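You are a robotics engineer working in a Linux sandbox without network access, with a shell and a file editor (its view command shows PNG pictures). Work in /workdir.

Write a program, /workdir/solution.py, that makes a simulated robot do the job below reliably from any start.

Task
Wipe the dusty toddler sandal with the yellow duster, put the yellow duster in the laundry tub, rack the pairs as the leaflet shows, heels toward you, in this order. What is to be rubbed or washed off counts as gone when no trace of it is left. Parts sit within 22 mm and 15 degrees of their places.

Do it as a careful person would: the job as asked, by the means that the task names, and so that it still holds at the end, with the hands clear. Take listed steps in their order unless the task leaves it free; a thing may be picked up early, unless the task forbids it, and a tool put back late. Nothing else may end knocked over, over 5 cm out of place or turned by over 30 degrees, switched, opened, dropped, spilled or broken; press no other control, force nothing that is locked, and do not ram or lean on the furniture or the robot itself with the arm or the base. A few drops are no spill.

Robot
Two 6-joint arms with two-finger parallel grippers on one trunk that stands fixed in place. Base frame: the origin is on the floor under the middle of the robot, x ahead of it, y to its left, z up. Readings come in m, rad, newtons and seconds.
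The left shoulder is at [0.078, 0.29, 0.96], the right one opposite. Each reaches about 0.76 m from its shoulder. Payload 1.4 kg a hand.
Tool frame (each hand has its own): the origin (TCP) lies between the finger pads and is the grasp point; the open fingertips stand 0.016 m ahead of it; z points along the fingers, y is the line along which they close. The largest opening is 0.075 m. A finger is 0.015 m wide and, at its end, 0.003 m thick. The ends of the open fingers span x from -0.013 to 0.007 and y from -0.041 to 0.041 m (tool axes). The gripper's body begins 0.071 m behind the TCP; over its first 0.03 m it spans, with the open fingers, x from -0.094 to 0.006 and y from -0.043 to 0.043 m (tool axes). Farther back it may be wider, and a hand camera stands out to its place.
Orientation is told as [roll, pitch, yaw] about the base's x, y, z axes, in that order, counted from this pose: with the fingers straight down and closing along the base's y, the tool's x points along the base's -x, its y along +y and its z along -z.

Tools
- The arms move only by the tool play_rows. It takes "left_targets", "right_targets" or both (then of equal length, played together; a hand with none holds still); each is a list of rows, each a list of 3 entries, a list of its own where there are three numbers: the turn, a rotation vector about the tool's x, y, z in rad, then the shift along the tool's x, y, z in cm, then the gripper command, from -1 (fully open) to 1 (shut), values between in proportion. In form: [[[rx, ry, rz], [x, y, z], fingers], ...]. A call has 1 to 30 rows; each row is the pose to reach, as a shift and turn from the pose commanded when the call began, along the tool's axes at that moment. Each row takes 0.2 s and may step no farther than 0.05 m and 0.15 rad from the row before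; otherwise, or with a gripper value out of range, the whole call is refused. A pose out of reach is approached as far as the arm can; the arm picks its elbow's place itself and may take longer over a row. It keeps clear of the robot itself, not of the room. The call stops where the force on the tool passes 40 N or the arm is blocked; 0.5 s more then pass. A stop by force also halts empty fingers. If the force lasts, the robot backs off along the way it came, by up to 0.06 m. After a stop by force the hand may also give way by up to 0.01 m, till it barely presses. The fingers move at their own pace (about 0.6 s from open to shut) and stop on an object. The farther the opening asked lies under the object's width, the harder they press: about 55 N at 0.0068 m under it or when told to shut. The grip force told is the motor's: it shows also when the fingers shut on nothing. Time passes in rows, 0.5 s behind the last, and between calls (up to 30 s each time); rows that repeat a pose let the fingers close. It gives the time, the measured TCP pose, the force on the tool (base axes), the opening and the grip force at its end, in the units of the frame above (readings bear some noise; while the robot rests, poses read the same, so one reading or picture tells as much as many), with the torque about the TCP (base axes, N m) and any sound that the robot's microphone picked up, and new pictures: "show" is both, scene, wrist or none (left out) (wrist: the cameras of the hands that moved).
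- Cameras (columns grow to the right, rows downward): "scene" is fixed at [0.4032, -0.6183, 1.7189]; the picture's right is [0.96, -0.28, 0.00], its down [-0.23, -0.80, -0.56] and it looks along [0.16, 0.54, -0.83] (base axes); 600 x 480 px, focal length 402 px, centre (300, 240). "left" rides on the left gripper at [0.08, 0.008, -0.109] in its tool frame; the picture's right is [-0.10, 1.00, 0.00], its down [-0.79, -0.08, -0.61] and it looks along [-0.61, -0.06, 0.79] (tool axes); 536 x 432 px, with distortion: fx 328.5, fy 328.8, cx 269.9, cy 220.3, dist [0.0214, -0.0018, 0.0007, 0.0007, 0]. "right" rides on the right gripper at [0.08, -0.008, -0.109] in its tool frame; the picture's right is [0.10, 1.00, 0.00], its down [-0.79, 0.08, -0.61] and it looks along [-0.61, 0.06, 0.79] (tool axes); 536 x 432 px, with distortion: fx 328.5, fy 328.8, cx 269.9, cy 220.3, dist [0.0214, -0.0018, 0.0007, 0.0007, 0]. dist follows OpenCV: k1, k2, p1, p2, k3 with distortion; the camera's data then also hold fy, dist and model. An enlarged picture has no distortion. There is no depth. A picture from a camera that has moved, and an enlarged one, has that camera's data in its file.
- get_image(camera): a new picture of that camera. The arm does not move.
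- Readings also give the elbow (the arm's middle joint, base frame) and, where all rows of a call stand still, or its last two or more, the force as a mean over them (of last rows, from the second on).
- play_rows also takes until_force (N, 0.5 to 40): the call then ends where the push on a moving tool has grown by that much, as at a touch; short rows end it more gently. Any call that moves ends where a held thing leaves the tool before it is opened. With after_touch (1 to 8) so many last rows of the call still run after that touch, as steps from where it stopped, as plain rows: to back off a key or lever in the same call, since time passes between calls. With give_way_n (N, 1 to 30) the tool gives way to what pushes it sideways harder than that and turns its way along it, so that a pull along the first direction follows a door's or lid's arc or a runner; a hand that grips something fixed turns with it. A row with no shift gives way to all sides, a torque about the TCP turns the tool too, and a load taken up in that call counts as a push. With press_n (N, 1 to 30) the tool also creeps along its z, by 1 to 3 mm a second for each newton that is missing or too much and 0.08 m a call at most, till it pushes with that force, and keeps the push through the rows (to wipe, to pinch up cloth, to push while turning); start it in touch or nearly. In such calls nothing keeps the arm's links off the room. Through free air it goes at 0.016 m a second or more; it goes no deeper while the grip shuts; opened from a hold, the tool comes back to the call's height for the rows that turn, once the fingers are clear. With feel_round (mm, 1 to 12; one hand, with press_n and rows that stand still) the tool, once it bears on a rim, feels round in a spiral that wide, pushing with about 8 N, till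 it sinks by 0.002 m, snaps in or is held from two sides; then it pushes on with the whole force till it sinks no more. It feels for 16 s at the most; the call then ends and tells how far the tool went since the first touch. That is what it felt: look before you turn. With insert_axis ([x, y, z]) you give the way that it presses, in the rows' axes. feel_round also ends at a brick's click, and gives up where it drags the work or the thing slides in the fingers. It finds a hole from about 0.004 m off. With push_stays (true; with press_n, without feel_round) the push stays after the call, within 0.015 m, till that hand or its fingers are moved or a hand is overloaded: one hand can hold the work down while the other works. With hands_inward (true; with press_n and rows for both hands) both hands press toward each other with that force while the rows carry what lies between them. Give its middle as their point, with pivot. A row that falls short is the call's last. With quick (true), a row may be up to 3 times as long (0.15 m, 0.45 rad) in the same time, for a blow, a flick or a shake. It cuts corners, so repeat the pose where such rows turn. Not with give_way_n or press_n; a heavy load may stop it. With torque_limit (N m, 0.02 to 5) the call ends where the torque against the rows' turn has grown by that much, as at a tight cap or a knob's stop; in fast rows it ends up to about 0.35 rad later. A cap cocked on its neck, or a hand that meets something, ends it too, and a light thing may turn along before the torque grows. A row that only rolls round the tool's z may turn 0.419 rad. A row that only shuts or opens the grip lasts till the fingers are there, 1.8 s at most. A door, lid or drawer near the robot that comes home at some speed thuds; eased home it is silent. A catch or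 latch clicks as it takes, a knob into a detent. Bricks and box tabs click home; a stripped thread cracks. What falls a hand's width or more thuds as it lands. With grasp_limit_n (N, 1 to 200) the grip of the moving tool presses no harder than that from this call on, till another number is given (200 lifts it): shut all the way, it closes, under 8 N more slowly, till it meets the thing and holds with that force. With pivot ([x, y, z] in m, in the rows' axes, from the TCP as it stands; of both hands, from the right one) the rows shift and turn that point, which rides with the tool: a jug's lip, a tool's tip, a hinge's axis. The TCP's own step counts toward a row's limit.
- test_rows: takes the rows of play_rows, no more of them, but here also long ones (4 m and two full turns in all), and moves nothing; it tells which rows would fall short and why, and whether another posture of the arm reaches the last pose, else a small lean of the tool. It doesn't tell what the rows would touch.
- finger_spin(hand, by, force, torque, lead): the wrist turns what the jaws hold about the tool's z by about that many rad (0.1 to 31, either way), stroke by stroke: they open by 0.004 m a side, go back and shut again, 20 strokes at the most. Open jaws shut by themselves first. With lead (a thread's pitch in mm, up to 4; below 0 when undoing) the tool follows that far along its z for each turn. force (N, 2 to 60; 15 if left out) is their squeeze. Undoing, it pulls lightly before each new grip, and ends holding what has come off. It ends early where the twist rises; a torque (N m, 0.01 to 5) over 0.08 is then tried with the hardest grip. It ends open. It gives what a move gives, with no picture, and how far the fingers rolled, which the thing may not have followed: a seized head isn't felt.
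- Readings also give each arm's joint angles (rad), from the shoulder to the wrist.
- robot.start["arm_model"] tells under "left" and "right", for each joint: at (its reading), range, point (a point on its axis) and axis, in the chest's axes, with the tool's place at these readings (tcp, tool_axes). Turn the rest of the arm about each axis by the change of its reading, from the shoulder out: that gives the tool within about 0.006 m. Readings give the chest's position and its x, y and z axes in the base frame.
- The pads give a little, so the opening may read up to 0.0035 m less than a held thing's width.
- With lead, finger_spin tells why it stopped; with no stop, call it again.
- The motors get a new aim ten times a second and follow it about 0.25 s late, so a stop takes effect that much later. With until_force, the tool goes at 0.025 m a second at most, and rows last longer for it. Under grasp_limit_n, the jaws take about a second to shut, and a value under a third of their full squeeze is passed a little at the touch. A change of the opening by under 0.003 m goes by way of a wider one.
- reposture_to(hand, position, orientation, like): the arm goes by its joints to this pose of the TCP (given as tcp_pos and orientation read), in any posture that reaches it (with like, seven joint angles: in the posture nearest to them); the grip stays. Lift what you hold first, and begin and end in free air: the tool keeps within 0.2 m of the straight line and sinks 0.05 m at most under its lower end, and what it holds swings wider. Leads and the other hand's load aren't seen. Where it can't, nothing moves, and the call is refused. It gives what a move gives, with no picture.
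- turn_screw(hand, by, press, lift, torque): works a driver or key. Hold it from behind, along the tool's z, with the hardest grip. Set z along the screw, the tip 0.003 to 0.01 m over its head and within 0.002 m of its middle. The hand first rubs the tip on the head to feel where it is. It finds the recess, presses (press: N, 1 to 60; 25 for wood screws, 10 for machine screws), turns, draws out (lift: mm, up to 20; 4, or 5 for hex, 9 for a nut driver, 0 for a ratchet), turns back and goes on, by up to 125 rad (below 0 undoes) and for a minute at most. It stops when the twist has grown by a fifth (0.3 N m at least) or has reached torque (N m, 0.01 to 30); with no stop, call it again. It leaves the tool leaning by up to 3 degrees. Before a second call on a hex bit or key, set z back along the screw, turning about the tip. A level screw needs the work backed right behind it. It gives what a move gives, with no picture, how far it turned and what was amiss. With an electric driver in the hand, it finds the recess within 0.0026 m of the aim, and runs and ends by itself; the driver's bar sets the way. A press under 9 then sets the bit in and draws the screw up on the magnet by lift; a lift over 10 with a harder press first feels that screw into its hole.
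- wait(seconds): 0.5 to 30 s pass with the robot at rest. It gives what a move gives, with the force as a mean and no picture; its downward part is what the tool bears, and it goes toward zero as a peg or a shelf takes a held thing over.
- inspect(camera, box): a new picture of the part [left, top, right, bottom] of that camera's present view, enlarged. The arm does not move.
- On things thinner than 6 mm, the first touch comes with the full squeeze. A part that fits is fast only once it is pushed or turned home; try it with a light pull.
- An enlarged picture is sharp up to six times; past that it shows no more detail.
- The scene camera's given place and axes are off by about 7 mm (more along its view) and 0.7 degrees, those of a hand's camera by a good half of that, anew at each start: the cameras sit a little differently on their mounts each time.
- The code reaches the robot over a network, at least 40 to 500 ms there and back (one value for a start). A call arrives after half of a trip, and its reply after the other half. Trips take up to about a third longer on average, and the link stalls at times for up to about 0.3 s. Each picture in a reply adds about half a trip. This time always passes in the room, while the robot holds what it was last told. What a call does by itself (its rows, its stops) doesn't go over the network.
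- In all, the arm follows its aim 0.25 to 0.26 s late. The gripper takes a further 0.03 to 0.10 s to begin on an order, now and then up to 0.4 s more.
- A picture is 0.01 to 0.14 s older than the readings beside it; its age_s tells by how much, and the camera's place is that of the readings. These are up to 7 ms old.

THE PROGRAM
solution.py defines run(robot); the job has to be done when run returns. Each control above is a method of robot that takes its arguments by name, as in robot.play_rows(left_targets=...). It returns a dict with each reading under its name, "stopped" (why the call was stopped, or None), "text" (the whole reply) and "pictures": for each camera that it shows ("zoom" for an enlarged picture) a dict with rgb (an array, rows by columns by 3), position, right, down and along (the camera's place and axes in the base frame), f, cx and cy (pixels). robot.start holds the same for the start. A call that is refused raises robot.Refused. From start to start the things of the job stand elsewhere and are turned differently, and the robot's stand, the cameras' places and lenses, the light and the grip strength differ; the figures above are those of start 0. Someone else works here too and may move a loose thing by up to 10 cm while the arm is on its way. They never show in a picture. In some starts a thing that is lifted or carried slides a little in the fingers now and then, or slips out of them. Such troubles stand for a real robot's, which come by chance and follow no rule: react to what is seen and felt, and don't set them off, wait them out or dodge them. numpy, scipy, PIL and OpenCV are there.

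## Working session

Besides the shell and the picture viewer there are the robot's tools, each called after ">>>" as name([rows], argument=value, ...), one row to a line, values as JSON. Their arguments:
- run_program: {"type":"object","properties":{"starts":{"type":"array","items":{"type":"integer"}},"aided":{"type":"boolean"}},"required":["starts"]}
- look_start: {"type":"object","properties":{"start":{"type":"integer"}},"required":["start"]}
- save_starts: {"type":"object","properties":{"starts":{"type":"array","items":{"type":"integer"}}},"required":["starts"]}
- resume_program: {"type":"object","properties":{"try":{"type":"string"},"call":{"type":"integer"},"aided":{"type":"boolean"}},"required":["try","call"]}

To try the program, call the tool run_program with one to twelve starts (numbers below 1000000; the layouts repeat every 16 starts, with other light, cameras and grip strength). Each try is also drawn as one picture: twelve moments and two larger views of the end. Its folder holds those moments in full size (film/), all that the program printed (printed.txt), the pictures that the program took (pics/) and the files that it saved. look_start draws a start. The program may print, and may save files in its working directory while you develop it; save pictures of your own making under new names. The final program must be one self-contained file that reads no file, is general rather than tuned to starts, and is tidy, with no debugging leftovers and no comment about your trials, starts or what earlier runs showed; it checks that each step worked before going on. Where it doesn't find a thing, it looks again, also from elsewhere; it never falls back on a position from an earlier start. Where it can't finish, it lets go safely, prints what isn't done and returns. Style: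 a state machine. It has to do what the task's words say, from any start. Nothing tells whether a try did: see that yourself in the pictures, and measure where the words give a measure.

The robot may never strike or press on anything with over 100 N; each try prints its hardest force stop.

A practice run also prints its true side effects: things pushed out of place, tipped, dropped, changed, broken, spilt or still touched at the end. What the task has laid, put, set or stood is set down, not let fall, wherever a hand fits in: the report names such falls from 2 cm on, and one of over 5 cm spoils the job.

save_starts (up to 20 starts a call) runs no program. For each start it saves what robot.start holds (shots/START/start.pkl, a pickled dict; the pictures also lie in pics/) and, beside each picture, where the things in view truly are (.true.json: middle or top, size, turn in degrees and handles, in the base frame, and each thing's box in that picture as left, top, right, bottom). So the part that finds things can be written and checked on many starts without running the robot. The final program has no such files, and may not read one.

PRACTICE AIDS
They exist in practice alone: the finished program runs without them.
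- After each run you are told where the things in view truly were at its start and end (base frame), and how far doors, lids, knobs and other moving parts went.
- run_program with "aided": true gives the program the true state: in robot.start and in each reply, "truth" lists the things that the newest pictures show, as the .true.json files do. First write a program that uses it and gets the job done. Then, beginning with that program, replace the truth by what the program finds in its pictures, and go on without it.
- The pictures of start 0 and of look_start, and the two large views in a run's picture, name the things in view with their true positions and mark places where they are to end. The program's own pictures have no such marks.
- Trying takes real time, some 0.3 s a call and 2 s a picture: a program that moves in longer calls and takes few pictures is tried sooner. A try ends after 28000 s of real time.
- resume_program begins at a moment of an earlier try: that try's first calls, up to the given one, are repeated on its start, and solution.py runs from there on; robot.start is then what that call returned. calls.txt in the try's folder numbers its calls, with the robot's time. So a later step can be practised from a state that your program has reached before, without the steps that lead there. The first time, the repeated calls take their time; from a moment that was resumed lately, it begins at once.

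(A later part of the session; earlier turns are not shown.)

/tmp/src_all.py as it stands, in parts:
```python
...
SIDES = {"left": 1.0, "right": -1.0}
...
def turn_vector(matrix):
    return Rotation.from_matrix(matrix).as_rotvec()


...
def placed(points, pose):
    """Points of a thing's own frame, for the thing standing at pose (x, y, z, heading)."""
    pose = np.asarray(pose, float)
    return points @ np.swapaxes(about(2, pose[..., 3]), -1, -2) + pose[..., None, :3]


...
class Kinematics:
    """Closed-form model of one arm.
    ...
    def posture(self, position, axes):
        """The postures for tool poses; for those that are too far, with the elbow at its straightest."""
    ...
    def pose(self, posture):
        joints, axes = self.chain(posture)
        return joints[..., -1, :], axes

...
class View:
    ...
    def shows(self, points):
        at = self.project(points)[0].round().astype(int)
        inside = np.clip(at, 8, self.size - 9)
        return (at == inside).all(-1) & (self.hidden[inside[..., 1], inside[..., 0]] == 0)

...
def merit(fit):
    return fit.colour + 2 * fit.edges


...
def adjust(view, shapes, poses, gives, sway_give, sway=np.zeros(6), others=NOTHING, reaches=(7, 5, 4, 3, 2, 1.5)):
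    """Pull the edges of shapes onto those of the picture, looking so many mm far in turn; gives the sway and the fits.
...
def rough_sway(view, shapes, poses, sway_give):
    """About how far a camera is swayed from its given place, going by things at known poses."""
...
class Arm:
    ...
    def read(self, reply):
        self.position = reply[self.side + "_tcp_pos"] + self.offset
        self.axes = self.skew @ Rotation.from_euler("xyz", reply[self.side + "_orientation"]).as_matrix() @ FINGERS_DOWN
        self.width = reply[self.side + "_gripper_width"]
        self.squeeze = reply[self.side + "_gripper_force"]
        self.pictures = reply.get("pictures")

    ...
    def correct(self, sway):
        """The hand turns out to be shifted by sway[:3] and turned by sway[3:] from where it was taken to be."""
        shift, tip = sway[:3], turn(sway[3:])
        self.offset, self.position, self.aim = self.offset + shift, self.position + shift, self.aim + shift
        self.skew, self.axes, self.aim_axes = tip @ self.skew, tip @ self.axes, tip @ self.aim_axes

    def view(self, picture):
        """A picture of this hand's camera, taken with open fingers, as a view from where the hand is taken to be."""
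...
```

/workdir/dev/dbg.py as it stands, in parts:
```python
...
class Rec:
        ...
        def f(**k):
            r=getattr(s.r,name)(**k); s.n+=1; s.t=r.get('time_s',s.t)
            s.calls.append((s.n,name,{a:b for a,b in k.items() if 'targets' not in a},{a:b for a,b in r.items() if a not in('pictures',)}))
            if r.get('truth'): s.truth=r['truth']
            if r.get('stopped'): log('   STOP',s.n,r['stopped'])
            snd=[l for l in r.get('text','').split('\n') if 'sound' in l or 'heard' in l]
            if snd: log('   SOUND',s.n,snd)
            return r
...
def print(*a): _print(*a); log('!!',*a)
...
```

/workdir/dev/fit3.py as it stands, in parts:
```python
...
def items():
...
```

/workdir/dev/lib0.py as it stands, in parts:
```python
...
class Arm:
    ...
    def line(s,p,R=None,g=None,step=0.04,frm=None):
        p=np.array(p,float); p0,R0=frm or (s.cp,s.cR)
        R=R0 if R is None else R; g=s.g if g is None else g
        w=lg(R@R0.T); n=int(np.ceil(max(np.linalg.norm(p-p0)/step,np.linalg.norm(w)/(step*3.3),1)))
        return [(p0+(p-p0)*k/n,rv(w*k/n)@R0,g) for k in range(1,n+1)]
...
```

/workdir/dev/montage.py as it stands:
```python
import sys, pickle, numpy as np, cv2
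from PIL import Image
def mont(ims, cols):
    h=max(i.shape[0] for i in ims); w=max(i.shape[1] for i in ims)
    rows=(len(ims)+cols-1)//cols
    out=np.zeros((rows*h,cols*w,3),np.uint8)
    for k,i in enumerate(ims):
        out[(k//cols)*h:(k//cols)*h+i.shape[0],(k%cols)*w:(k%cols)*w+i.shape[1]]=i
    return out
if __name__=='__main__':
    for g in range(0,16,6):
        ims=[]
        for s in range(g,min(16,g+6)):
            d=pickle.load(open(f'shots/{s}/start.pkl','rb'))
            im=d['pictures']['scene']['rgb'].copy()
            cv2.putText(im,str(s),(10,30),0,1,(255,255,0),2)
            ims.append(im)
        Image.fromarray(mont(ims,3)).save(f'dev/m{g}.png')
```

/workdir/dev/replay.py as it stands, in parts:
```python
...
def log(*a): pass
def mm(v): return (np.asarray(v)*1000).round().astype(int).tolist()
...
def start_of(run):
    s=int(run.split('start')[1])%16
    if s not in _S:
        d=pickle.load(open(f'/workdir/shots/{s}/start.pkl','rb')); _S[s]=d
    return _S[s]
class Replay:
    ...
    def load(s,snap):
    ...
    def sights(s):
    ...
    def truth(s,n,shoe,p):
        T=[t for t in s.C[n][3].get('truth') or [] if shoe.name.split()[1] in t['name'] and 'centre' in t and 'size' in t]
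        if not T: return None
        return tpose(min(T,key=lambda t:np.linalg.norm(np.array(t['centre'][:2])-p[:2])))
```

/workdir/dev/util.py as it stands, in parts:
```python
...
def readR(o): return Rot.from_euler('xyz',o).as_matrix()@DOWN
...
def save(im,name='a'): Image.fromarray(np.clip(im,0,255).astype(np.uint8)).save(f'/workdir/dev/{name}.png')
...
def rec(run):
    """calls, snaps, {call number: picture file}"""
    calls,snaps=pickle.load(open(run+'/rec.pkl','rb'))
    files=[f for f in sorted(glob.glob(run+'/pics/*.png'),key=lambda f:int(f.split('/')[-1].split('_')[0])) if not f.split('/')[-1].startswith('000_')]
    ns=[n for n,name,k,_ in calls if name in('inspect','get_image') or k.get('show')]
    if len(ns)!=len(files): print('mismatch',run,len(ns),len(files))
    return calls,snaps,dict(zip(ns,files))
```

```bash
cd /workdir; grep "sight#\|moved\|APPROACH" runs/022_start30/log.txt | cut -c1-150 | awk '/sight#/{printf "%s", $0; getline n; if (n ~ /moved/) {sub(/.*moved/,"",n); print " ||" n} else {print ""; print n}; next} {print}' | sed 's/skew//; s/tilt0//; s/   sight//' | cut -c1-200 | head -75
```

```text
#15 right off[15, -14, 0] [-1.4, 3.2, 0.0] rra:2.5/0.3 ttu:2.2/0.2 lsa:2.1/0.8 rtr:1.7/0.4 lsl:2.1/0.8
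#18 left off[5, 0, 2] [3.9, 3.8, -0.2] rra:2.1/0.3 rcl:2.3/0.8 rsa:1.9/0.9 ltr:2.0/0.8
#20 left off[5, 0, 1] [3.9, 3.7, -0.2] lcl:2.4/1.0 ||[0, 20] 2 true[541, 473, 740] 27  d[11, 11] 1
#22 left off[5, 0, 0] [4.2, 3.6, -0.2] ltr:1.9/0.8 ||[-4, 24] 1 true[492, 295, 740] -19  d[9, 17] 4
#25 left off[13, 6, -1] [5.1, 3.3, 0.1] rsa:1.6/0.4 ltr:0.5/0.3 rcl:2.2/1.0 ||[-7, -2] 1 true[469, 179, 740] 15  d[8, -8] -1
#27 left off[19, 10, -3] [6.1, 3.2, 0.1] rcl:2.0/0.8 lsl:2.1/0.3 rsa:1.8/1.0 ||[-6, -2] -1 true[472, 73, 740] 6  d[10, -7] 1
#29 left off[17, 6, -10] [6.0, 5.0, -0.8] rra:2.6/0.2 lsa:2.0/0.7 rsa:0.8/0.2 lsl:2.3/1.0 ||[0, -1] 1 true[481, -71, 740] -180  d[17, -6] 1
#32 right off[19, -18, -1] [-2.5, 2.5, -0.4] rtr:2.2/0.6 lsl:2.0/0.6 lsa:2.0/1.0 ||[-5, 1] -1 true[487, -162, 740] 2  d[15, -5] 0
#34 right off[18, -16, 0] [-2.1, 2.6, -0.2] lsa:2.2/0.4 rtr:1.9/1.0 ||[-4, -5] -0 true[455, -293, 740] -10  d[17, -9] -2
#36 right off[18, -10, 2] [-1.2, 2.6, -0.0] ttu:1.3/0.2 rtr:1.5/0.9 rsl:2.2/1.0 ||[-4, -9] 0 true[482, -424, 740] -48  d[20, -9] 1
131 t338 APPROACH left clog left tilt24 st-0.04 f0 -> [685, 248, 780] 1 cost1.08
#133 left off[15, 4, -2] [5.8, 5.0, -1.3] lsa:1.8/1.0 rtr:1.2/0.7 lcl:2.4/1.0 ||[11, 6] -0 true[469, 179, 740] 15  d[19, -2] -1
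135 t346 APPROACH left clog left tilt24 st-0.04 f0 -> [685, 248, 780] 1 cost1.08
#137 left off[15, 0, 1] [5.4, 5.3, -2.3] rra:2.2/0.2 lsa:2.1/0.9 rtr:1.3/0.6 lcl:2.4/1.0 ||[1, -2] -1 true[469, 179, 740] 15  d[21, -4] -2
#140 left off[16, 7, -8] [5.3, 6.3, -1.6] rra:2.1/0.3 lsa:2.3/0.9 rtr:1.7/0.5 lcl:2.4/1.0 ||[0, -1] 0 true[469, 179, 740] 15  d[20, -5] -2
#155 left off[12, 5, -10] [3.6, 6.2, -3.1] rra:1.7/0.6 lcl:2.1/1.0 ||[0, -7] -2 true[659, 241, 780] 1  d[25, 0] -3
157 t384 APPROACH right clog left tilt24 st-0.05 f0 -> [686, 178, 780] 1 cost1.62
#159 left off[12, 5, -10] [3.4, 6.1, -3.0] rcl:2.4/1.0 ||[10, 15] -3 true[541, 473, 740] 27  d[22, 25] -1
161 t393 APPROACH right clog left tilt24 st-0.05 f0 -> [686, 178, 780] 1 cost1.62
#163 left off[12, 5, -10] [3.3, 6.2, -3.0] rcl:2.5/1.0 ||[-4, 1] -1 true[541, 473, 740] 27  d[18, 26] -2
#166 left off[13, 6, -11] [3.4, 6.1, -3.0] rcl:2.5/1.0 ||[0, -1] 0 true[541, 473, 740] 27  d[18, 25] -2
177 t422 APPROACH right clog left tilt24 st-0.05 f0 -> [686, 178, 780] 1 cost1.62
#179 left off[14, 1, -10] [1.9, 5.9, -3.0] rtr:1.7/0.4 rcl:2.4/1.0 ||[7, 23] -2 true[518, 472, 740] 22  d[18, 17] -0
181 t439 APPROACH right clog left tilt24 st-0.05 f0 -> [686, 178, 780] 1 cost1.62
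#183 left off[14, 1, -9] [1.8, 5.9, -3.0] rcl:2.5/1.0 ||[1, 4] -2 true[518, 472, 740] 22  d[19, 21] -2
#186 left off[14, 2, -10] [1.9, 5.8, -2.8] rcl:2.5/1.0 ||[0, -1] 0 true[518, 472, 740] 22  d[19, 20] -2
#203 left off[17, 3, -14] [3.6, 7.5, -1.2] rra:2.3/0.5 lcl:2.0/0.9 rcl:2.1/1.0 ||[-2, 1] -0 true[661, 186, 780] 1  d[22, -7] -1
205 t482 APPROACH left sandal left tilt30 st-0.04 f0 -> [686, 101, 780] 1 cost1.10
#207 left off[18, 6, -8] [4.2, 6.9, -0.5] rsa:0.0/0.0 rsl:2.0/1.0 lsa:2.3/1.0 ||[-3, -5] 0 true[472, 73, 740] 6  d[13, -12] 1
#210 left off[21, 11, -14] [6.4, 4.8, -0.2] rra:2.4/0.4 rcl:2.1/0.4 rsl:2.3/0.6 lsa:2.3/1.0 ||[5, 3] -1 true[472, 73, 740] 6  d[18, -9] 0
#225 left off[19, 13, -18] [4.9, 5.4, -1.8] rra:2.1/0.5 lcl:1.8/0.8 rcl:1.7/0.9 lsa:2.5/1.0 ||[0, -6] -0 true[664, 98, 780] 2  d[22, -2] -2
227 t523 APPROACH right sandal left tilt45 st-0.04 f0 -> [687, 31, 780] 1 cost1.55
#229 left off[26, 17, -13] [9.0, 1.4, -0.8] rra:2.0/0.7 ttu:2.0/0.8 rcl:1.7/0.5 lsa:1.8/1.0 ltr:2.0/1.0 lsl:0.0/0.0 rsl:2.0/1.0 rsa:2.4/1. ||[0, -2] 0 true[487, -162, 740] 2  d[15, -7] 0
#232 left off[27, 18, -21] [8.8, 2.1, -0.6] rra:2.3/0.5 ttu:1.8/0.5 lsa:2.0/0.6 ltr:2.0/0.2 rsl:2.2/0.9 rsa:2.4/1.0 ||[3, 1] -0 true[487, -162, 740] 2  d[18, -6] 0
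241 t556 APPROACH right sandal left tilt45 st-0.04 f0 -> [687, 31, 780] 1 cost1.60
#243 left off[27, 16, -22] [8.0, 2.8, -0.7] rra:2.4/0.4 ttu:1.6/0.3 lcl:0.0/0.0 ltr:1.8/0.2 rsl:2.2/0.7 rsa:2.3/1.0 ||[1, -1] -1 true[470, -155, 740] 9  d[20, -7] 0
#246 left off[28, 19, -19] [8.7, 1.8, -0.4] rra:2.2/0.5 ttu:1.4/0.4 rcl:1.6/0.4 lsa:2.1/0.9 ltr:1.9/0.1 rsl:1.9/1.0 rsa:2.3/0.9 ||[0, 0] 0 true[470, -155, 740] 9  d[21, -7] 0
#263 left off[23, 17, -24] [5.9, 3.8, -2.0] rra:2.1/0.5 lcl:0.0/0.0 rcl:2.0/0.8 lsa:2.3/0.9 rsa:2.5/1.0 ||[-2, -13] -2 true[663, 21, 780] 0  d[22, -3] -1
265 t609 APPROACH right sandal left tilt42 st-0.04 f0 -> [687, 31, 780] 1 cost1.52
#267 left off[22, 14, -21] [5.7, 4.4, -1.1] rra:2.4/0.5 lcl:0.0/0.0 rcl:2.1/0.7 lsa:2.1/1.0 rsa:2.5/1.0 ||[-1, -2] 1 true[663, 21, 780] 0  d[22, -5] -0
#270 left off[18, 8, -23] [5.8, 5.5, -1.0] rra:2.6/0.5 rcl:0.0/0.0 lsa:2.1/0.9 rsa:2.4/1.0 ||[0, -1] 0 true[663, 21, 780] 0  d[22, -6] 0
#287 left off[21, 9, -21] [6.0, 5.2, -0.6] rra:2.5/0.6 lcl:0.0/0.0 rcl:2.1/0.9 lsa:2.2/1.0 rsa:2.4/1.0 ||[4, -4] 2 true[671, 35, 780] 3  d[20, -8] -1
289 t655 APPROACH left trainer right tilt42 st-0.04 f0 -> [688, -45, 780] 1 cost1.15
#292 right off[16, -11, -1] [-1.3, 3.6, 0.0] ttu:1.5/0.1 lsl:2.1/0.9 ltr:2.1/1.0 ||[1, 0] 1 true[455, -293, 740] -10  d[18, -9] -1
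#295 right off[17, -12, -13] [-0.4, 4.6, -0.2] rra:2.3/0.4 ttu:1.9/0.7 lsl:1.9/1.0 ltr:2.1/0.8 ||[-1, 0] -0 true[455, -293, 740] -10  d[17, -9] -1
#312 right off[21, -19, -14] [-3.4, 3.8, -0.6] rra:2.3/0.5 lcl:0.0/0.0 rcl:2.0/0.3 lsa:2.2/1.0 rsa:2.3/1.0 ltr:2.1/1.0 ||[3, -4] 2 true[670, -44, 780] -1  d[21, -5] 3
314 t708 APPROACH right trainer left  st-0.04 f0 -> [499, 131, 740] 0 cost2.59
#317 left off[17, 5, -16] [3.5, 5.0, -2.5] rra:0.3/0.2 lcl:1.5/0.3 ltr:0.1/0.4 rtr:1.8/1.0 ||[10, -7] -3 true[492, 295, 740] -19  d[19, 10] 1
#321 left off[18, 5, -17] [5.2, 5.5, -1.2] rra:2.1/0.3 lcl:1.9/0.9 rcl:2.2/1.0 rsa:2.1/1.0 ltr:2.2/1.0 lsa:2.3/1.0 ||[-1, -5] 1 true[664, 99, 780] 2  d[21, -8] -1
#323 left off[20, 5, -20] [6.1, 4.9, -0.5] rra:2.5/0.4 lcl:0.0/0.0 rcl:2.1/0.9 lsa:2.2/1.0 ltr:2.2/1.0 rsa:2.3/1.0 ||[0, 0] 1 true[671, 35, 780] 3  d[20, -8] 0
325 t748 APPROACH right trainer left  st-0.04 f0 -> [499, 131, 740] 0 cost2.59
#327 left off[16, 4, -17] [3.5, 5.1, -2.1] rra:0.6/0.2 lcl:1.6/0.2 ltr:0.1/0.4 rtr:1.8/1.0 ||[0, -2] -1 true[492, 295, 740] -19  d[19, 8] -0
#330 left off[17, 2, -12] [0.9, 3.9, -2.3] rsa:0.0/0.0 ltr:2.2/0.4 rtr:1.9/1.0 ||[-4, -2] -2 true[492, 295, 740] -19  d[14, 5] -2
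342 t789 APPROACH right trainer left  st-0.04 f0 -> [499, 131, 740] 0 cost2.58
#344 left off[17, -1, -9] [-0.2, 4.2, -2.6] rra:1.6/0.1 lcl:1.4/0.2 ltr:1.7/0.2 rtr:2.0/1.0 ||[6, 0] -1 true[478, 300, 740] -22  d[19, -9] -0
#347 left off[17, -1, -8] [0.1, 4.6, -2.6] rtr:2.1/1.0 ||[-1, 5] -1 true[478, 300, 740] -22  d[18, -4] -1
#362 left off[21, 5, -7] [3.5, 4.8, -2.2] rra:2.0/0.1 rcl:2.4/0.4 lsa:2.4/0.4 rsl:2.5/0.2 rtr:2.2/1.0 ||[7, 10] 1 true[485, 150, 740] 2  d[22, -8] -1
364 t842 APPROACH right trainer right tilt36 st-0.05 f0 -> [688, -115, 780] 1 cost1.46
#367 right off[27, -24, -13] [-5.1, 1.4, -1.1] rra:2.2/0.3 lcl:1.8/0.8 rcl:1.8/1.0 lsa:2.1/1.0 rsa:1.5/0.1 ltr:2.1/0.6 rsl:2.2/0.2 rtr:1.9 ||[-2, 1] -2 true[485, 150, 740] 2  d[19, -7] -3
#370 right off[26, -24, -15] [-5.1, 1.7, -0.8] rra:2.0/0.2 lcl:1.3/0.5 rcl:1.8/1.0 lsa:1.9/1.0 rsa:0.0/0.0 ltr:2.1/0.6 rtr:2.1/0.9 ||[0, -1] 0 true[485, 150, 740] 2  d[19, -8] -3
#386 right off[19, -21, -13] [-3.1, 4.2, -0.4] rra:1.9/0.4 lsa:1.8/0.7 rsa:2.1/0.9 ltr:2.0/0.9 rtr:1.9/1.0 ||[-5, 7] -1 true[662, -93, 780] 3  d[22, -15] -3
388 t897 APPROACH left slip-on right tilt27 st-0.04 f0 -> [689, -192, 780] 1 cost1.10
#390 right off[21, -21, -11] [-2.8, 3.9, -0.3] ttu:0.9/0.5 lsl:2.1/1.0 ||[0, -18] -2 true[482, -424, 740] -48  d[20, -28] -1
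392 t907 APPROACH left slip-on right tilt27 st-0.04 f0 -> [689, -192, 780] 1 cost1.10
#394 right off[21, -20, -8] [-2.4, 4.0, 0.2] ttu:1.0/0.5 lsl:2.3/1.0 ||[1, -4] 1 true[482, -424, 740] -48  d[21, -32] -0
#397 right off[22, -20, -10] [-1.8, 4.2, 0.1] ttu:1.5/0.6 lsl:1.8/1.0 ||[0, 8] 1 true[482, -424, 740] -48  d[21, -24] 1
#412 right off[19, -19, -13] [-1.0, 4.2, 0.3] rra:2.4/0.4 ttu:1.4/0.2 rsa:0.0/0.0 ltr:2.0/0.7 rtr:2.0/0.9 lsl:2.0/1.0 ||[-2, 7] 2 true[667, -176, 780] 2  d[20, -9] 0
414 t945 APPROACH right slip-on right tilt18 st-0.04 f3 -> [501, -69, 740] 315 cost2.29
#416 right off[23, -24, -8] [-1.9, 3.2, -0.6] rsa:2.3/0.1 ltr:2.5/0.6 rtr:2.2/0.6 rsl:2.3/1.0 ||[1, -2] -1 true[481, -71, 740] -180  d[18, -7] -0
#419 right off[21, -23, -10] [-3.0, 3.6, 0.2] rra:1.8/0.2 lsa:2.4/0.3 ltr:2.1/0.8 rtr:2.1/0.6 rsl:2.6/0.6 ||[1, -6] 1 true[481, -71, 740] -180  d[20, -13] 1
#438 right off[21, -23, -8] [-3.3, 3.2, 0.2] rsa:2.2/0.7 rtr:2.5/0.4 rsl:2.7/1.0 ||[3, -3] -1 true[483, -60, 740] -47  d[22, -11] 1
440 t1006 APPROACH right slip-on right tilt27 st-0.04 f0 -> [690, -262, 780] 1 cost1.09
#442 right off[21, -23, -8] [-3.5, 3.4, 0.3] rsa:2.3/0.7 rtr:2.5/0.4 rsl:2.7/1.0 ||[0, 0] 0 true[483, -60, 740] -47  d[22, -11] 1
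#445 right off[24, -27, -6] [-4.1, 2.8, 0.1] rra:2.4/0.1 ttu:0.0/0.0 rsa:2.0/0.4 rtr:2.3/0.5 lsl:2.2/0.7 rsl:2.3/1.0 ||[0, 0] -0 true[483, -60, 740] -47  d[21, -11] 1
#461 right off[20, -20, -12] [-1.2, 4.8, -0.1] rra:1.6/0.4 ttu:1.1/0.4 ltr:0.0/0.0 rtr:2.2/0.9 lsl:1.4/1.0 rsl:2.0/1.0 ||[-5, 13] 1 true[663, -233, 780] 1  d[21, -15] 0
```

```bash
cd /workdir; cat > dev/t_joint.py <<'EOF'
import sys,time,re; sys.path.insert(0,'/workdir/dev')
exec(open('/workdir/dev/replay.py').read())
# true hand pose error at each sight, by fitting the picture to the true poses
out={}
for run in sorted(glob.glob('runs/022_start*'))[int(sys.argv[1])::2]:
    try: R=Replay(run)
    except Exception as e: continue
    sc=R.scene; rows=[]; s=int(run.split('start')[1])%16
    rack=np.array([.721,.05,.74,0]); rack[:2]-=(.05 if s in(10,13,14) else .1 if s==11 else 0)
    snaps=[x for x in R.snaps]
    for n,st,arm,sub in R.sights():
        nxt=next((x for x in R.snaps if x['n']>=n),None)
        if nxt is None: continue
        a=nxt['arms'][arm.side]; arm.offset,arm.skew,arm.mount=a['offset'].copy(),a['skew'].copy(),a['mount']
        d=sc.rack.pose[:3]-rack[:3]; arm.offset=arm.offset-d
        r=R.C[n][3]; arm.read(r); view=arm.view(R.robot.reply['pictures'][arm.side])
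        shapes,poses=[sc.rack.shape],[rack]
        for sh in sc.shoes:
            if sh.pose is None: continue
            t=R.truth(n,sh,sh.pose-np.r_[d,0])
            if t is not None and np.linalg.norm(t[:2]-sh.pose[:2])<0.05 and view.shows(placed(sh.shape.middles,t)).mean()>.1: shapes.append(sh.shape); poses.append(t)
        give=np.array([.008]*3+[.03]*3)
        sway=rough_sway(view,shapes,poses,give*.7)
        sway,fits=adjust(view,shapes,poses,[1e-4]+[5e-4]*(len(shapes)-1),give*2,sway)
        arm.correct(sway)
        rows.append(dict(n=n,side=arm.side,st=st,pos=np.array(r[arm.side+'_tcp_pos']),axes=readR(r[arm.side+'_orientation']),q=r[arm.side+'_joint angles'],off=arm.offset,skew=turn_vector(arm.skew),mount=arm.mount,
            q_fit=sum(f.share*(merit(f)>1.7) for f in fits),rack=fits[0].share*(merit(fits[0])>1.7),d=d))
    out[run]=(rows,{k:a.kin for k,a in R.arms.items()} and None); print(run,len(rows),flush=True)
pickle.dump(out,open(f'/workdir/dev/joint{sys.argv[1]}.pkl','wb'))
EOF
export OMP_NUM_THREADS=1; (python3 dev/t_joint.py 0 & python3 dev/t_joint.py 1; wait) 2>&1 | tail -14
```

```text
runs/022_start16 52
runs/022_start17 56
runs/022_start19 58
runs/022_start18 68
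runs/022_start23 48
runs/022_start22 49
runs/022_start29 53
runs/022_start28 66
runs/022_start31 52
runs/022_start30 67
```

```bash
cd /workdir; python3 - <<'EOF'
import sys; sys.path.insert(0,'/workdir/dev')
from util import *
c,s,P=rec('runs/022_start18')
for n,name,k,r in c:
    if 256<=n<=262 or 275<=n<=278:
        T=[t for t in r.get('truth') or [] if 'trainer' in t['name']]
        print(n,k,r['time_s'],np.round(r.get('left_tcp_pos',0),4),np.degrees(r.get('left_orientation',0)).round(1),r.get('left_joint angles'),r.get('left_wrist_force'))
print(c[260][3]['text'])
c,s,P=rec('runs/022_start28')
for n,name,k,r in c:
    if 353<=n<=360:
        T=[t for t in r.get('truth') or [] if 'trainer' in t['name']]
        print(n,k,r['time_s'],np.round(r.get('right_tcp_pos',0),4),np.degrees(r.get('right_orientation',0)).round(1),r.get('right_wrist_force'),[ (t['centre'],t['yaw'],t['tilt']) for t in T])
c,s,P=rec('runs/022_start19')
for n,name,k,r in c:
    if 271<=n<=280:
        T=[t for t in r.get('truth') or [] if 'trainer' in t['name']]
        print(n,k,r['time_s'],np.round(r.get('right_tcp_pos',0),4),np.degrees(r.get('right_orientation',0)).round(1),r.get('right_gripper_width'),r.get('right_wrist_force'),[ (t['centre'],t['yaw'],t['tilt']) for t in T][:1])
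EOF
```

```text
256 {'show': 'wrist'} 464.5 [ 0.4749 -0.1742  0.8385] [ -3.2 -55.4   6.8] [1.005, 1.257, 0.0, 0.602, 0.663, 2.37, 0.826] [-1.6, 3.8, 0.9]
257 {} 467.1 [ 0.4746 -0.1732  0.8376] [ -4.  -55.9  10.6] [1.012, 1.332, 0.0, 0.454, 0.777, 2.409, 0.895] [-3.3, 6.0, 0.8]
258 {} 467.9 [ 0.4721 -0.1746  0.838 ] [ -4.7 -55.8  11.7] [1.018, 1.349, 0.0, 0.414, 0.808, 2.414, 0.916] [-0.1, 0.9, 0.2]
259 {} 469.3 [ 0.4723 -0.1767  0.7958] [ -5.5 -56.   12.3] [1.018, 1.368, 0.0, 0.546, 0.649, 2.414, 0.918] [0.8, -0.9, 1.2]
260 {} 470.5 [ 0.4721 -0.1728  0.7799] [ -3.7 -55.5  11. ] [1.016, 1.393, 0.0, 0.553, 0.637, 2.412, 0.916] [-1.3, 1.6, -0.1]
261 {} 471.3 [ 0.4714 -0.172   0.7717] [ -3.2 -55.6  10.2] [1.016, 1.393, 0.0, 0.586, 0.602, 2.412, 0.909] [-1.9, 1.9, -0.4]
262 {} 472.7 [ 0.4683 -0.1663  0.8232] [ -0.2 -54.9   7.8] [1.016, 1.326, 0.0, 0.506, 0.78, 2.412, 0.908] [0.3, 0.8, -0.6]
275 {'show': 'wrist'} 499.2 [ 0.474  -0.1739  0.8344] [ -3.5 -55.3   7.3] [1.007, 1.258, 0.0, 0.613, 0.654, 2.372, 0.836] [0.2, -0.9, 0.7]
276 {} 501.9 [ 0.4747 -0.1763  0.7973] [ -4.4 -55.5   8. ] [1.009, 1.302, 0.0, 0.679, 0.536, 2.372, 0.836] [-1.8, 5.2, 1.7]
277 {} 503.1 [ 0.472  -0.1729  0.7779] [ -3.6 -55.6   7. ] [1.009, 1.304, 0.0, 0.754, 0.457, 2.372, 0.826] [0.7, -0.7, -0.8]
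278 {} 504.2 [ 0.4705 -0.1716  0.7725] [ -2.9 -55.7   6.1] [1.011, 1.302, 0.0, 0.782, 0.433, 2.374, 0.819] [-0.6, 1.8, 0.3]
time_s: 471.3
left_tcp_pos: [0.4714, -0.172, 0.7717]
left_orientation: [-0.056, -0.97, 0.178]
left_wrist_force: [-1.9, 1.9, -0.4]
left_ft_torque: [-0.01, -0.06, -0.02]
left_gripper_width: 0.0651
left_gripper_force: 0.1
left_joint angles: [1.016, 1.393, 0.0, 0.586, 0.602, 2.412, 0.909]
left_elbow: [0.21, 0.0624, 1.0081]
right_tcp_pos: [0.1627, -0.5303, 0.956]
right_orientation: [-0.005, -0.023, -1.148]
right_wrist_force: [1.5, -1.9, 0.1]
right_ft_torque: [-0.02, 0.06, -0.03]
right_gripper_width: 0.0751
right_gripper_force: 0.1
right_joint angles: [-1.148, 0.075, 0.0, 1.84, 1.204, 1.576, 0.002]
right_elbow: [0.0775, -0.3379, 1.2235]
left joints allow a turn about the tool's z of: [0.175, -1.047]
chest position: [-0.0001, -0.0, 0.96]
chest axes: [[1.0, 0.0, 0.0], [0.0, 1.0, 0.0], [0.0, 0.0, 1.0]]
353 {} 687.6 [0.4938 0.1489 0.7789] [ -2.2 -53.3   1.8] [-2.0, -3.7, 0.8] [([0.717, 0.01, 0.815], -94.0, 0), ([0.529, 0.15, 0.775], -90.0, 0)]
354 {} 690.0 [0.4859 0.1351 0.9024] [ -6.4 -51.    5.2] [-2.7, -2.7, -0.9] [([0.717, 0.01, 0.815], -94.0, 0), ([0.519, 0.138, 0.897], -90.0, 4)]
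355 {} 692.8 [ 0.6751 -0.0676  0.9175] [ -3.7 -50.7   3.3] [3.1, 1.4, -0.5] [([0.717, 0.01, 0.815], -94.0, 0), ([0.709, -0.066, 0.914], -89.0, 3)]
356 {} 693.9 [ 0.675  -0.0647  0.9018] [ -3.3 -51.1   3.2] [3.9, 1.8, -1.1] [([0.717, 0.01, 0.815], -94.0, 0), ([0.709, -0.064, 0.898], -89.0, 2)]
357 {} 695.7 [ 0.676  -0.0606  0.9214] [ -2.3 -53.3   2.8] [0.1, 0.3, -1.4] [([0.717, 0.01, 0.815], -94.0, 0), ([0.71, -0.06, 0.919], -89.0, 0)]
358 {} 696.6 [ 0.6767 -0.0604  0.9241] [ -2.1 -53.6   2.6] [0.0, -0.2, -2.1] [([0.717, 0.01, 0.815], -94.0, 0), ([0.711, -0.059, 0.922], -89.0, 0)]
359 {} 698.6 [ 0.6812 -0.057   0.8721] [ -0.7 -55.5   1.5] [1.0, -0.1, 0.7] [([0.717, 0.01, 0.815], -94.0, 0), ([0.716, -0.056, 0.872], -89.0, 2)]
360 {} 699.9 [ 0.6811 -0.057   0.8719] [ -0.7 -55.5   1.5] [-0.4, -0.4, 1.2] [([0.717, 0.01, 0.815], -94.0, 0), ([0.716, -0.056, 0.872], -89.0, 2)]
271 {} 680.4 [ 0.4878 -0.2273  0.7788] [ 0.2  1.6 -0.8] 0.0436 [-2.0, 0.6, 0.4] [([0.529, -0.225, 0.775], -88.0, 0)]
272 {} 681.9 [ 0.4798 -0.2286  0.7981] [-0.3  4.  -0.8] 0.0436 [1.0, 0.4, -1.5] [([0.522, -0.227, 0.791], -88.0, 2)]
273 {} 684.2 [ 0.4667 -0.1719  0.8045] [-0.2  2.1 -1.3] 0.0403 [-3.4, -0.8, -1.6] [([0.502, -0.173, 0.776], -92.0, 0)]
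274 {} 685.7 [ 0.4717 -0.1717  0.8104] [-0.1  1.3 -1.4] 0.0379 [-2.8, -1.2, -1.6] [([0.502, -0.173, 0.775], -92.0, 0)]
275 {} 687.0 [ 0.4731 -0.1707  0.8096] [ 0.   0.9 -1.3] 0.037 [0.0, 0.8, 2.4] [([0.504, -0.172, 0.775], -92.0, 0)]
276 {} 688.5 [ 0.4733 -0.1716  0.8095] [ 0.   0.9 -1.4] 0.037 [-1.3, 0.4, 4.3] [([0.504, -0.172, 0.775], -92.0, 0)]
277 {} 690.9 [ 0.4734 -0.1717  0.8078] [ 0.   0.9 -1.4] 0.037 [1.6, -0.8, 17.3] [([0.504, -0.172, 0.775], -92.0, 0)]
278 {} 692.6 [ 0.4734 -0.1717  0.8078] [ 0.   0.9 -1.4] 0.037 [1.1, 0.2, 16.2] [([0.504, -0.172, 0.775], -92.0, 0)]
279 {} 696.6 [ 0.4759 -0.1721  0.9049] [ 0.   1.2 -1.5] 0.0 [-0.3, -0.7, 0.0] [([0.471, -0.173, 0.775], -92.0, 0)]
280 {} 698.3 [ 0.4758 -0.1721  0.9049] [ 0.   1.2 -1.5] 0.0 [-0.4, 0.0, 0.3] [([0.471, -0.173, 0.775], -92.0, 0)]
```

```bash
cd /workdir; cat > dev/t_joint2.py <<'EOF'
import sys,time,re; sys.path.insert(0,'/workdir/dev')
exec(open('/workdir/dev/replay.py').read())
D={}
for i in '01': D.update(pickle.load(open(f'/workdir/dev/joint{i}.pkl','rb')))
def jac(kin,q):
    p,a=kin.pose(q); J=[]
    for u in np.eye(6):
        p2,a2=kin.pose(q+1e-5*u); J.append(np.r_[p2-p,turn_vector(a2@a.T)]/1e-5)
    return np.array(J).T
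W=np.array([1/.002]*3+[1/.012]*3)
res={k:[] for k in('const','joint','joint+c','joint+c+sag','tool')}
for run in sorted(D):
    st=start_of(run)
    for side in SIDES:
        kin=Kinematics(st['arm_model'][side],np.array(st['chest position']))
        rows=[r for r in D[run][0] if r['side']==side and r['rack']>.15 and r['q_fit']>1.5]
        if len(rows)<8: continue
        Y=np.array([np.r_[r['off'],r['skew']] for r in rows]); Q=np.array([kin.posture(r['pos'],r['axes']) for r in rows])
        J=np.array([jac(kin,q) for q in Q]); I=np.tile(np.eye(6),(len(Y),1,1))
        T=np.array([np.kron(np.eye(2),r['axes']) for r in rows])
        G=J*(J[:,2,:]*3)[:,None,:]
        models={'const':(I,[.02]*3+[.1]*3),'joint':(J,[.05]*6),'joint+c':(np.concatenate([J,T],2),[.05]*6+[.002]*3+[.01]*3),'joint+c+sag':(np.concatenate([J,T,G],2),[.05]*6+[.002]*3+[.01]*3+[.03]*6),'tool':(T,[.02]*3+[.1]*3)}
        for k,(A,prior) in models.items():
            def fit(idx):
                B=(A[idx]*W[None,:,None]).reshape(-1,A.shape[2]); y=(Y[idx]*W).ravel()
                return np.linalg.solve(B.T@B+np.diag(np.array(prior)**-2.),B.T@y)
            e=np.array([Y[i]-A[i]@fit(np.arange(len(Y))!=i) for i in range(len(Y))]); res[k].append(e)
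            if k=='joint+c': x=fit(np.arange(len(Y))); print(run[-7:],side[0],len(Y),np.degrees(x[:6]).round(1),mm(x[6:9]),np.degrees(x[9:]).round(1),'res',mm(e[:,:3].std(0)),np.degrees(e[:,3:].std(0)).round(1),'const',mm(res['const'][-1][:,:3].std(0)))
for k,v in res.items():
    e=np.vstack(v); print(k,(1000*e[:,:3].std(0)).round(1),np.degrees(e[:,3:].std(0)).round(2),'max',mm(np.abs(e[:,:3]).max(0)))
EOF
python3 dev/t_joint2.py
```

```text
start16 l 14 [ 0.2 -0.3  0.2  0.2  0.5  1.4] [0, -1, -2] [ 0.1 -0.1 -0. ] res [1, 1, 2] [0.4 0.4 0.2] const [1, 2, 2]
start16 r 16 [-0.9 -2.2 -3.   4.2  0.7 -0. ] [-2, 1, 0] [-0.1 -0.3 -0.1] res [1, 2, 3] [0.3 0.4 0.3] const [3, 3, 5]
start17 l 22 [-0.  -0.3  0.1 -0.1  0.2  0.7] [0, 0, -1] [-0.1 -0.6 -0.1] res [1, 1, 2] [0.3 0.3 0.2] const [1, 1, 2]
start17 r 13 [-0.3  0.   0.4 -0.8  0.8 -3.7] [3, -2, -2] [-0.3 -0.7  0.3] res [1, 1, 2] [0.2 0.3 0.3] const [1, 1, 2]
start18 l 32 [-0.2 -0.3 -0.2  0.4  0.6 -1.7] [1, -1, -2] [-0.2 -0.6  0.1] res [1, 1, 1] [0.3 0.3 0.2] const [2, 1, 2]
start18 r 20 [-0.5  0.8  1.6 -2.   1.9  0.6] [2, -2, -4] [-0.5 -0.2  0.1] res [1, 2, 2] [0.5 0.6 0.4] const [2, 2, 3]
start19 l 25 [-0.1  0.6  1.5 -1.9  0.1  0.2] [2, 0, -4] [ 0.  -0.6 -0. ] res [1, 1, 1] [0.3 0.3 0.3] const [2, 1, 2]
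start19 r 15 [ 0.1  0.2  0.6 -0.8  0.2  1.5] [1, 0, -2] [-0.1 -0.1 -0.1] res [1, 1, 1] [0.2 0.3 0.3] const [1, 1, 1]
start22 l 23 [ 0.4 -1.  -1.   0.7 -0.9  1.6] [1, 1, -4] [-0.4 -0.2 -0.1] res [2, 1, 1] [0.3 0.4 0.2] const [2, 1, 3]
start22 r 14 [-1.  -0.9 -1.   2.   1.8 -2.7] [-1, -2, 1] [ 0.2 -0.2  0.2] res [1, 2, 2] [0.2 0.3 0.2] const [2, 3, 3]
start23 l 15 [ 0.3 -2.3 -2.4  4.2 -0.  -0.1] [-6, 1, 3] [-0.6 -0.1 -0. ] res [2, 3, 3] [0.4 0.3 0.4] const [3, 6, 5]
start23 r 17 [ 0.9 -1.6 -2.4  2.7 -3.4  2. ] [-1, 2, 0] [ 0.4 -0.3 -0.2] res [3, 3, 2] [0.3 0.4 0.2] const [2, 2, 3]
start28 l 20 [ 1.  -0.3  0.3 -0.  -2.9 -0.4] [0, 2, -3] [ 0.  -0.3 -0.1] res [1, 1, 1] [0.2 0.2 0.2] const [1, 2, 3]
start28 r 21 [-0.2  0.1  0.5 -0.8  0.5 -1. ] [2, -1, -3] [ 0.2 -0.7  0.1] res [1, 1, 2] [0.4 0.3 0.2] const [1, 1, 2]
start29 l 17 [-0.3 -2.1 -2.4  3.7  2.7 -1.1] [-3, -3, -1] [-0.5 -0.7  0.2] res [2, 3, 3] [0.3 0.4 0.2] const [3, 4, 4]
start29 r 17 [ 0.1  0.8  1.7 -2.8  0.9  1.1] [4, -2, -4] [ 0.2 -0.6  0.1] res [2, 2, 2] [0.4 0.3 0.3] const [2, 3, 3]
start30 l 23 [ 0.9 -3.5 -4.6  8.5  0.2 -2.2] [-9, -6, 3] [-0.3 -1.2  0.5] res [3, 5, 4] [0.5 0.4 0.3] const [6, 8, 8]
start30 r 17 [-0.4 -2.5 -2.8  5.5 -0.6  0.1] [-8, 1, 3] [ 0.  -0.5 -0.1] res [2, 3, 3] [0.4 0.4 0.4] const [4, 6, 5]
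start31 l 16 [-0.2 -1.1 -1.   2.1  1.6  0.3] [-5, -2, -2] [-0.3 -0.8  0.1] res [1, 2, 2] [0.4 0.4 0.3] const [2, 3, 3]
start31 r 16 [-1.  -1.  -1.2  2.9  1.7 -0.7] [-3, 0, -2] [-0.1  0.1  0. ] res [2, 2, 3] [0.4 0.3 0.2] const [2, 3, 5]
const [2.4 3.3 3.5] [0.98 0.78 0.5 ] max [14, 22, 19]
joint [2.6 2.9 2.2] [0.44 0.4  0.27] max [14, 14, 10]
joint+c [1.8 2.2 2.2] [0.36 0.36 0.27] max [12, 11, 12]
joint+c+sag [1.6 2.  2.1] [0.39 0.4  0.27] max [9, 9, 13]
tool [2.8 3.6 3.2] [1.13 0.93 0.6 ] max [15, 21, 16]
```

```bash
cd /workdir; cat > dev/t_joint3.py <<'EOF'
import sys,time,re; sys.path.insert(0,'/workdir/dev')
exec(open('/workdir/dev/replay.py').read())
from scipy.optimize import minimize
D={}
for i in '01': D.update(pickle.load(open(f'/workdir/dev/joint{i}.pkl','rb')))
def jac(kin,q):
    p,a=kin.pose(q); J=[]
    for u in np.eye(6):
        p2,a2=kin.pose(q+1e-5*u); J.append(np.r_[p2-p,turn_vector(a2@a.T)]/1e-5)
    return np.array(J).T
S=[]
for run in sorted(D):
    st=start_of(run)
    for side in SIDES:
        kin=Kinematics(st['arm_model'][side],np.array(st['chest position']))
        rows=[r for r in D[run][0] if r['side']==side and r['rack']>.15 and r['q_fit']>1.5]
        Y=np.array([np.r_[r['off'],r['skew']] for r in rows]); Q=np.array([kin.posture(r['pos'],r['axes']) for r in rows])
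        J=np.array([jac(kin,q) for q in Q]); T=np.array([np.kron(np.eye(2),r['axes']) for r in rows])
        S.append((run,side,Y,Q,J,T,rows))
        if 'start30' in run and side=='left' and len(sys.argv)>1:
            for r,y,q in zip(rows,Y,Q): print(r['n'],np.degrees(q).round().astype(int),mm(r['pos']),mm(y[:3]),np.degrees(y[3:]).round(1),mm(r['mount']))
def feats(Q,J,T):
    n=len(Q); F={}
    for j in range(6): F[f'q{j}']=J[:,:,j:j+1]
    for j in range(6): F[f'g{j}']=J[:,:,j:j+1]*(Q[:,j]-[0,.4,1,.2,0,0][j])[:,None,None]
    for j in (1,2,3): F[f's{j}']=J[:,:,j:j+1]*J[:,2,j][:,None,None]*3
    F['tp']=T[:,:,:3]; F['tr']=T[:,:,3:]; F['w']=np.tile(np.eye(6)[:,:3],(n,1,1))
    return F
names=list(feats(*S[0][3:6]))
def K(p,Q,J,T):
    F=feats(Q,J,T); n=len(Q); k=np.zeros((6*n,6*n))
    for nm,s in zip(names,p): A=F[nm].reshape(6*n,-1); k+=s*s*A@A.T
    a,b,l,c,d,e=p[len(names):]
    k+=np.kron(np.exp(-((Q[:,None]-Q)**2).sum(2)/2/l**2),np.diag([a]*3+[b]*3)**2)+np.kron(np.eye(n),np.diag([c]*3+[d]*3)**2)
    for i in range(n): k[6*i:6*i+6,6*i:6*i+6]+=e*e*J[i]@J[i].T
    return k
def nll(lp):
    t=0
    for run,side,Y,Q,J,T,rows in S:
        L=np.linalg.cholesky(K(np.exp(lp),Q,J,T)); t+=.5*(np.linalg.solve(L,Y.ravel())**2).sum()+np.log(np.diag(L)).sum()
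    return t
p0=np.log([.02]*6+[.005]*6+[.01]*3+[.003,.005,.002]+[.002,.004,.5,.001,.003,.001])
r=minimize(nll,p0,method='L-BFGS-B',options=dict(maxiter=30)); p=np.exp(r.x)
print(r.fun,dict(zip(names+['a','b','l','c','d','e'],(1000*p).round(1).tolist())))
E=[]
for run,side,Y,Q,J,T,rows in S:
    k=K(p,Q,J,T)
    for i in range(3,len(Y)): E.append(np.r_[Y[i]-k[6*i:6*i+6,:6*i]@np.linalg.solve(k[:6*i,:6*i],Y[:i].ravel()),Y[i]-Y[i-1]])
E=np.array(E); print('sequential',(1000*E.std(0)).round(1),mm(np.abs(E).max(0)))
EOF
time OMP_NUM_THREADS=1 python3 dev/t_joint3.py 1
```

```text
18 [-14  41  48  77   1  14] [498, 184, 859] [-5, 7, 3] [ 4.   6.2 -1.3] [0, -4, -6]
29 [-30  32  39  67 -22  90] [484, -66, 862] [0, 13, -15] [ 5.9  4.4 -1.4] [0, -4, -6]
133 [-16  54  69  67  -4  31] [448, 155, 867] [-2, 8, -2] [ 4.1  5.7 -1.4] [0, -4, -6]
137 [-15  51  66  68  -4  30] [463, 161, 859] [-2, 7, -3] [ 3.7  5.7 -1.6] [0, -4, -6]
140 [-21  67 105  25  11  34] [435, 165, 813] [-2, 12, -12] [ 4.6  5.9 -0.7] [0, -4, -6]
155 [-6 36 31 67 -1  9] [615, 236, 904] [-11, 4, -14] [ 3.1  6.6 -0.9] [0, -4, -6]
179 [21 35 35 84 -5  7] [507, 448, 867] [-3, -8, -5] [-2.4  6.7 -2.4] [0, -4, -6]
203 [-14  40  41  60   7  16] [601, 170, 897] [-5, 8, -16] [ 3.8  6.6 -0.8] [0, -4, -6]
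207 [-29  42  49  75   1  37] [458, 55, 862] [0, 17, -5] [ 5.1  5.4 -1.6] [0, -4, -6]
210 [-39  61  98  24  22  42] [425, 52, 817] [3, 21, -14] [ 6.4  4.5 -0.9] [0, -4, -6]
225 [-24  45  48  52   9  23] [579, 82, 906] [-3, 12, -19] [ 5.3  5.3 -0.4] [0, -4, -6]
229 [-68  32  33  66  41  65] [347, -194, 880] [13, 26, -16] [ 8.8  0.8 -1.2] [0, -4, -6]
232 [-59  24  32  50  36  55] [438, -188, 829] [9, 25, -21] [ 8.7  2.2 -0.7] [0, -4, -6]
243 [-51  36  39  59   7  86] [420, -178, 882] [7, 23, -23] [ 7.8  2.6 -0.7] [0, -4, -6]
246 [-60  22  25  60  40  64] [424, -185, 835] [11, 27, -19] [ 8.6  1.7 -0.4] [0, -4, -6]
263 [-33  43  47  50  14  32] [553, 4, 906] [1, 17, -22] [ 5.9  4.4 -0.8] [0, -4, -6]
267 [-34  43  43  52  18  32] [557, -5, 929] [0, 18, -21] [ 6.   4.3 -0.8] [0, -4, -6]
270 [-31  30  34  42  19  27] [622, 1, 876] [-3, 13, -24] [ 5.9  5.1 -0.7] [0, -4, -6]
287 [-33  44  49  47  18  30] [563, 16, 911] [1, 15, -22] [ 6.1  4.8 -0.4] [0, -4, -6]
321 [-25  44  45  55  13  24] [581, 83, 917] [-3, 11, -18] [ 5.3  5.2 -0.4] [0, -4, -6]
323 [-33  43  45  50  19  31] [565, 9, 918] [0, 14, -21] [ 6.1  4.7 -0.6] [0, -4, -6]
501 [-15  45  47  57   5  16] [590, 166, 905] [-4, 8, -17] [ 3.5  6.  -1. ] [0, -4, -6]
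503 [-6 37 32 68  0  8] [612, 234, 913] [-9, 3, -18] [ 2.2  6.1 -1.2] [0, -4, -6]
-11849.391940196827 {'q0': 7.2, 'q1': 0.0, 'q2': 0.1, 'q3': 49.4, 'q4': 27.9, 'q5': 27.9, 'g0': 0.0, 'g1': 0.3, 'g2': 0.0, 'g3': 0.0, 'g4': 0.7, 'g5': 3.5, 's1': 4.5, 's2': 0.9, 's3': 0.4, 'tp': 2.5, 'tr': 3.8, 'w': 5.6, 'a': 3.0, 'b': 7.7, 'l': 2350.2, 'c': 1.0, 'd': 4.4, 'e': 0.0}
sequential [ 1.4  1.4  1.4  5.2  5.6  4.5  2.6  3.1  3.  16.6 13.5 10.5] [7, 10, 7, 35, 35, 24, 17, 16, 13, 108, 78, 63]
real	0m30.022s
user	0m29.894s
sys	0m0.121s
```

```bash
cd /workdir; cat > dev/t_lead.py <<'EOF'
import sys,time,re; sys.path.insert(0,'/workdir/dev')
exec(open('/workdir/dev/replay.py').read())
im=np.full((6*160,10*150,3),255,np.uint8)
for c,run in enumerate([r for r in sorted(glob.glob('runs/022_start*')) if r[-2:] not in('20','21')]):
    R=Replay(run)
    for side,col in (('left',(255,0,0)),('right',(0,0,255))):
        L=[];last=None
        for sn in R.snaps:
            R.load(sn); a=R.arms[side]
            q=a.kin.posture(a.position-a.offset,a.skew.T@a.axes); qc=a.kin.posture(a.aim-a.offset,a.skew.T@a.aim_axes)
            if last is None or np.abs(q-last).max()>.01: L.append(np.r_[qc-q,a.position[0]])
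            last=q
        L=np.array(L)
        for j in range(6):
            for l in L: cv2.circle(im,(int(c*150+10+l[6]*180),int(j*160+80-l[j]*1400)),1,col,-1)
            cv2.line(im,(c*150,j*160+80),(c*150+145,j*160+80),(0,0,0)); cv2.line(im,(c*150,j*160),(c*150+145,j*160),(0,180,0))
        print(run[-2:],side[0],'p10',mm(np.percentile(L[:,:6],8,0)),'p90',mm(np.percentile(L[:,:6],92,0)))
save(im)
EOF
OMP_NUM_THREADS=1 python3 dev/t_lead.py
```

```text
16 l p10 [-6, -18, -25, -1, -6, -9] p90 [4, 16, 7, 13, 7, 9]
16 r p10 [-5, -17, -18, -11, -7, -8] p90 [4, 21, 11, 10, 7, 9]
17 l p10 [-4, -19, -26, -7, -7, -7] p90 [3, 18, 10, 24, 7, 11]
17 r p10 [-5, -19, -15, -12, -9, -9] p90 [6, 19, 14, 14, 6, 5]
18 l p10 [-4, -19, -25, -11, -9, -8] p90 [4, 21, 13, 14, 7, 6]
18 r p10 [-7, -20, -29, -16, -7, -5] p90 [4, 15, 12, 12, 9, 9]
19 l p10 [-4, -22, -18, -16, -8, -10] p90 [7, 26, 26, 11, 8, 6]
19 r p10 [-7, -21, -21, -6, -7, -8] p90 [5, 18, 8, 14, 6, 4]
22 l p10 [-6, -16, -19, -10, -7, -5] p90 [2, 28, 17, 16, 9, 7]
22 r p10 [-6, -13, -12, -13, -6, -8] p90 [6, 19, 11, 14, 9, 10]
23 l p10 [-5, -17, -26, -8, -8, -8] p90 [4, 15, 9, 21, 7, 10]
23 r p10 [-2, -17, -29, -15, -11, -7] p90 [4, 18, 15, 17, 11, 5]
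28 l p10 [-5, -15, -19, -18, -9, -6] p90 [8, 25, 23, 11, 5, 8]
28 r p10 [-4, -16, -27, -10, -11, -8] p90 [11, 21, 12, 12, 8, 7]
29 l p10 [-5, -21, -24, -9, -6, -7] p90 [6, 16, 18, 16, 9, 6]
29 r p10 [-4, -15, -38, -7, -9, -5] p90 [6, 17, 5, 22, 8, 8]
30 l p10 [-4, -18, -19, -14, -6, -8] p90 [4, 17, 16, 15, 8, 7]
30 r p10 [-7, -13, -31, -10, -16, -7] p90 [4, 28, 10, 18, 10, 6]
31 l p10 [-6, -20, -21, -11, -7, -7] p90 [4, 22, 13, 13, 8, 10]
31 r p10 [-5, -19, -24, -10, -9, -7] p90 [4, 22, 15, 17, 9, 8]
```

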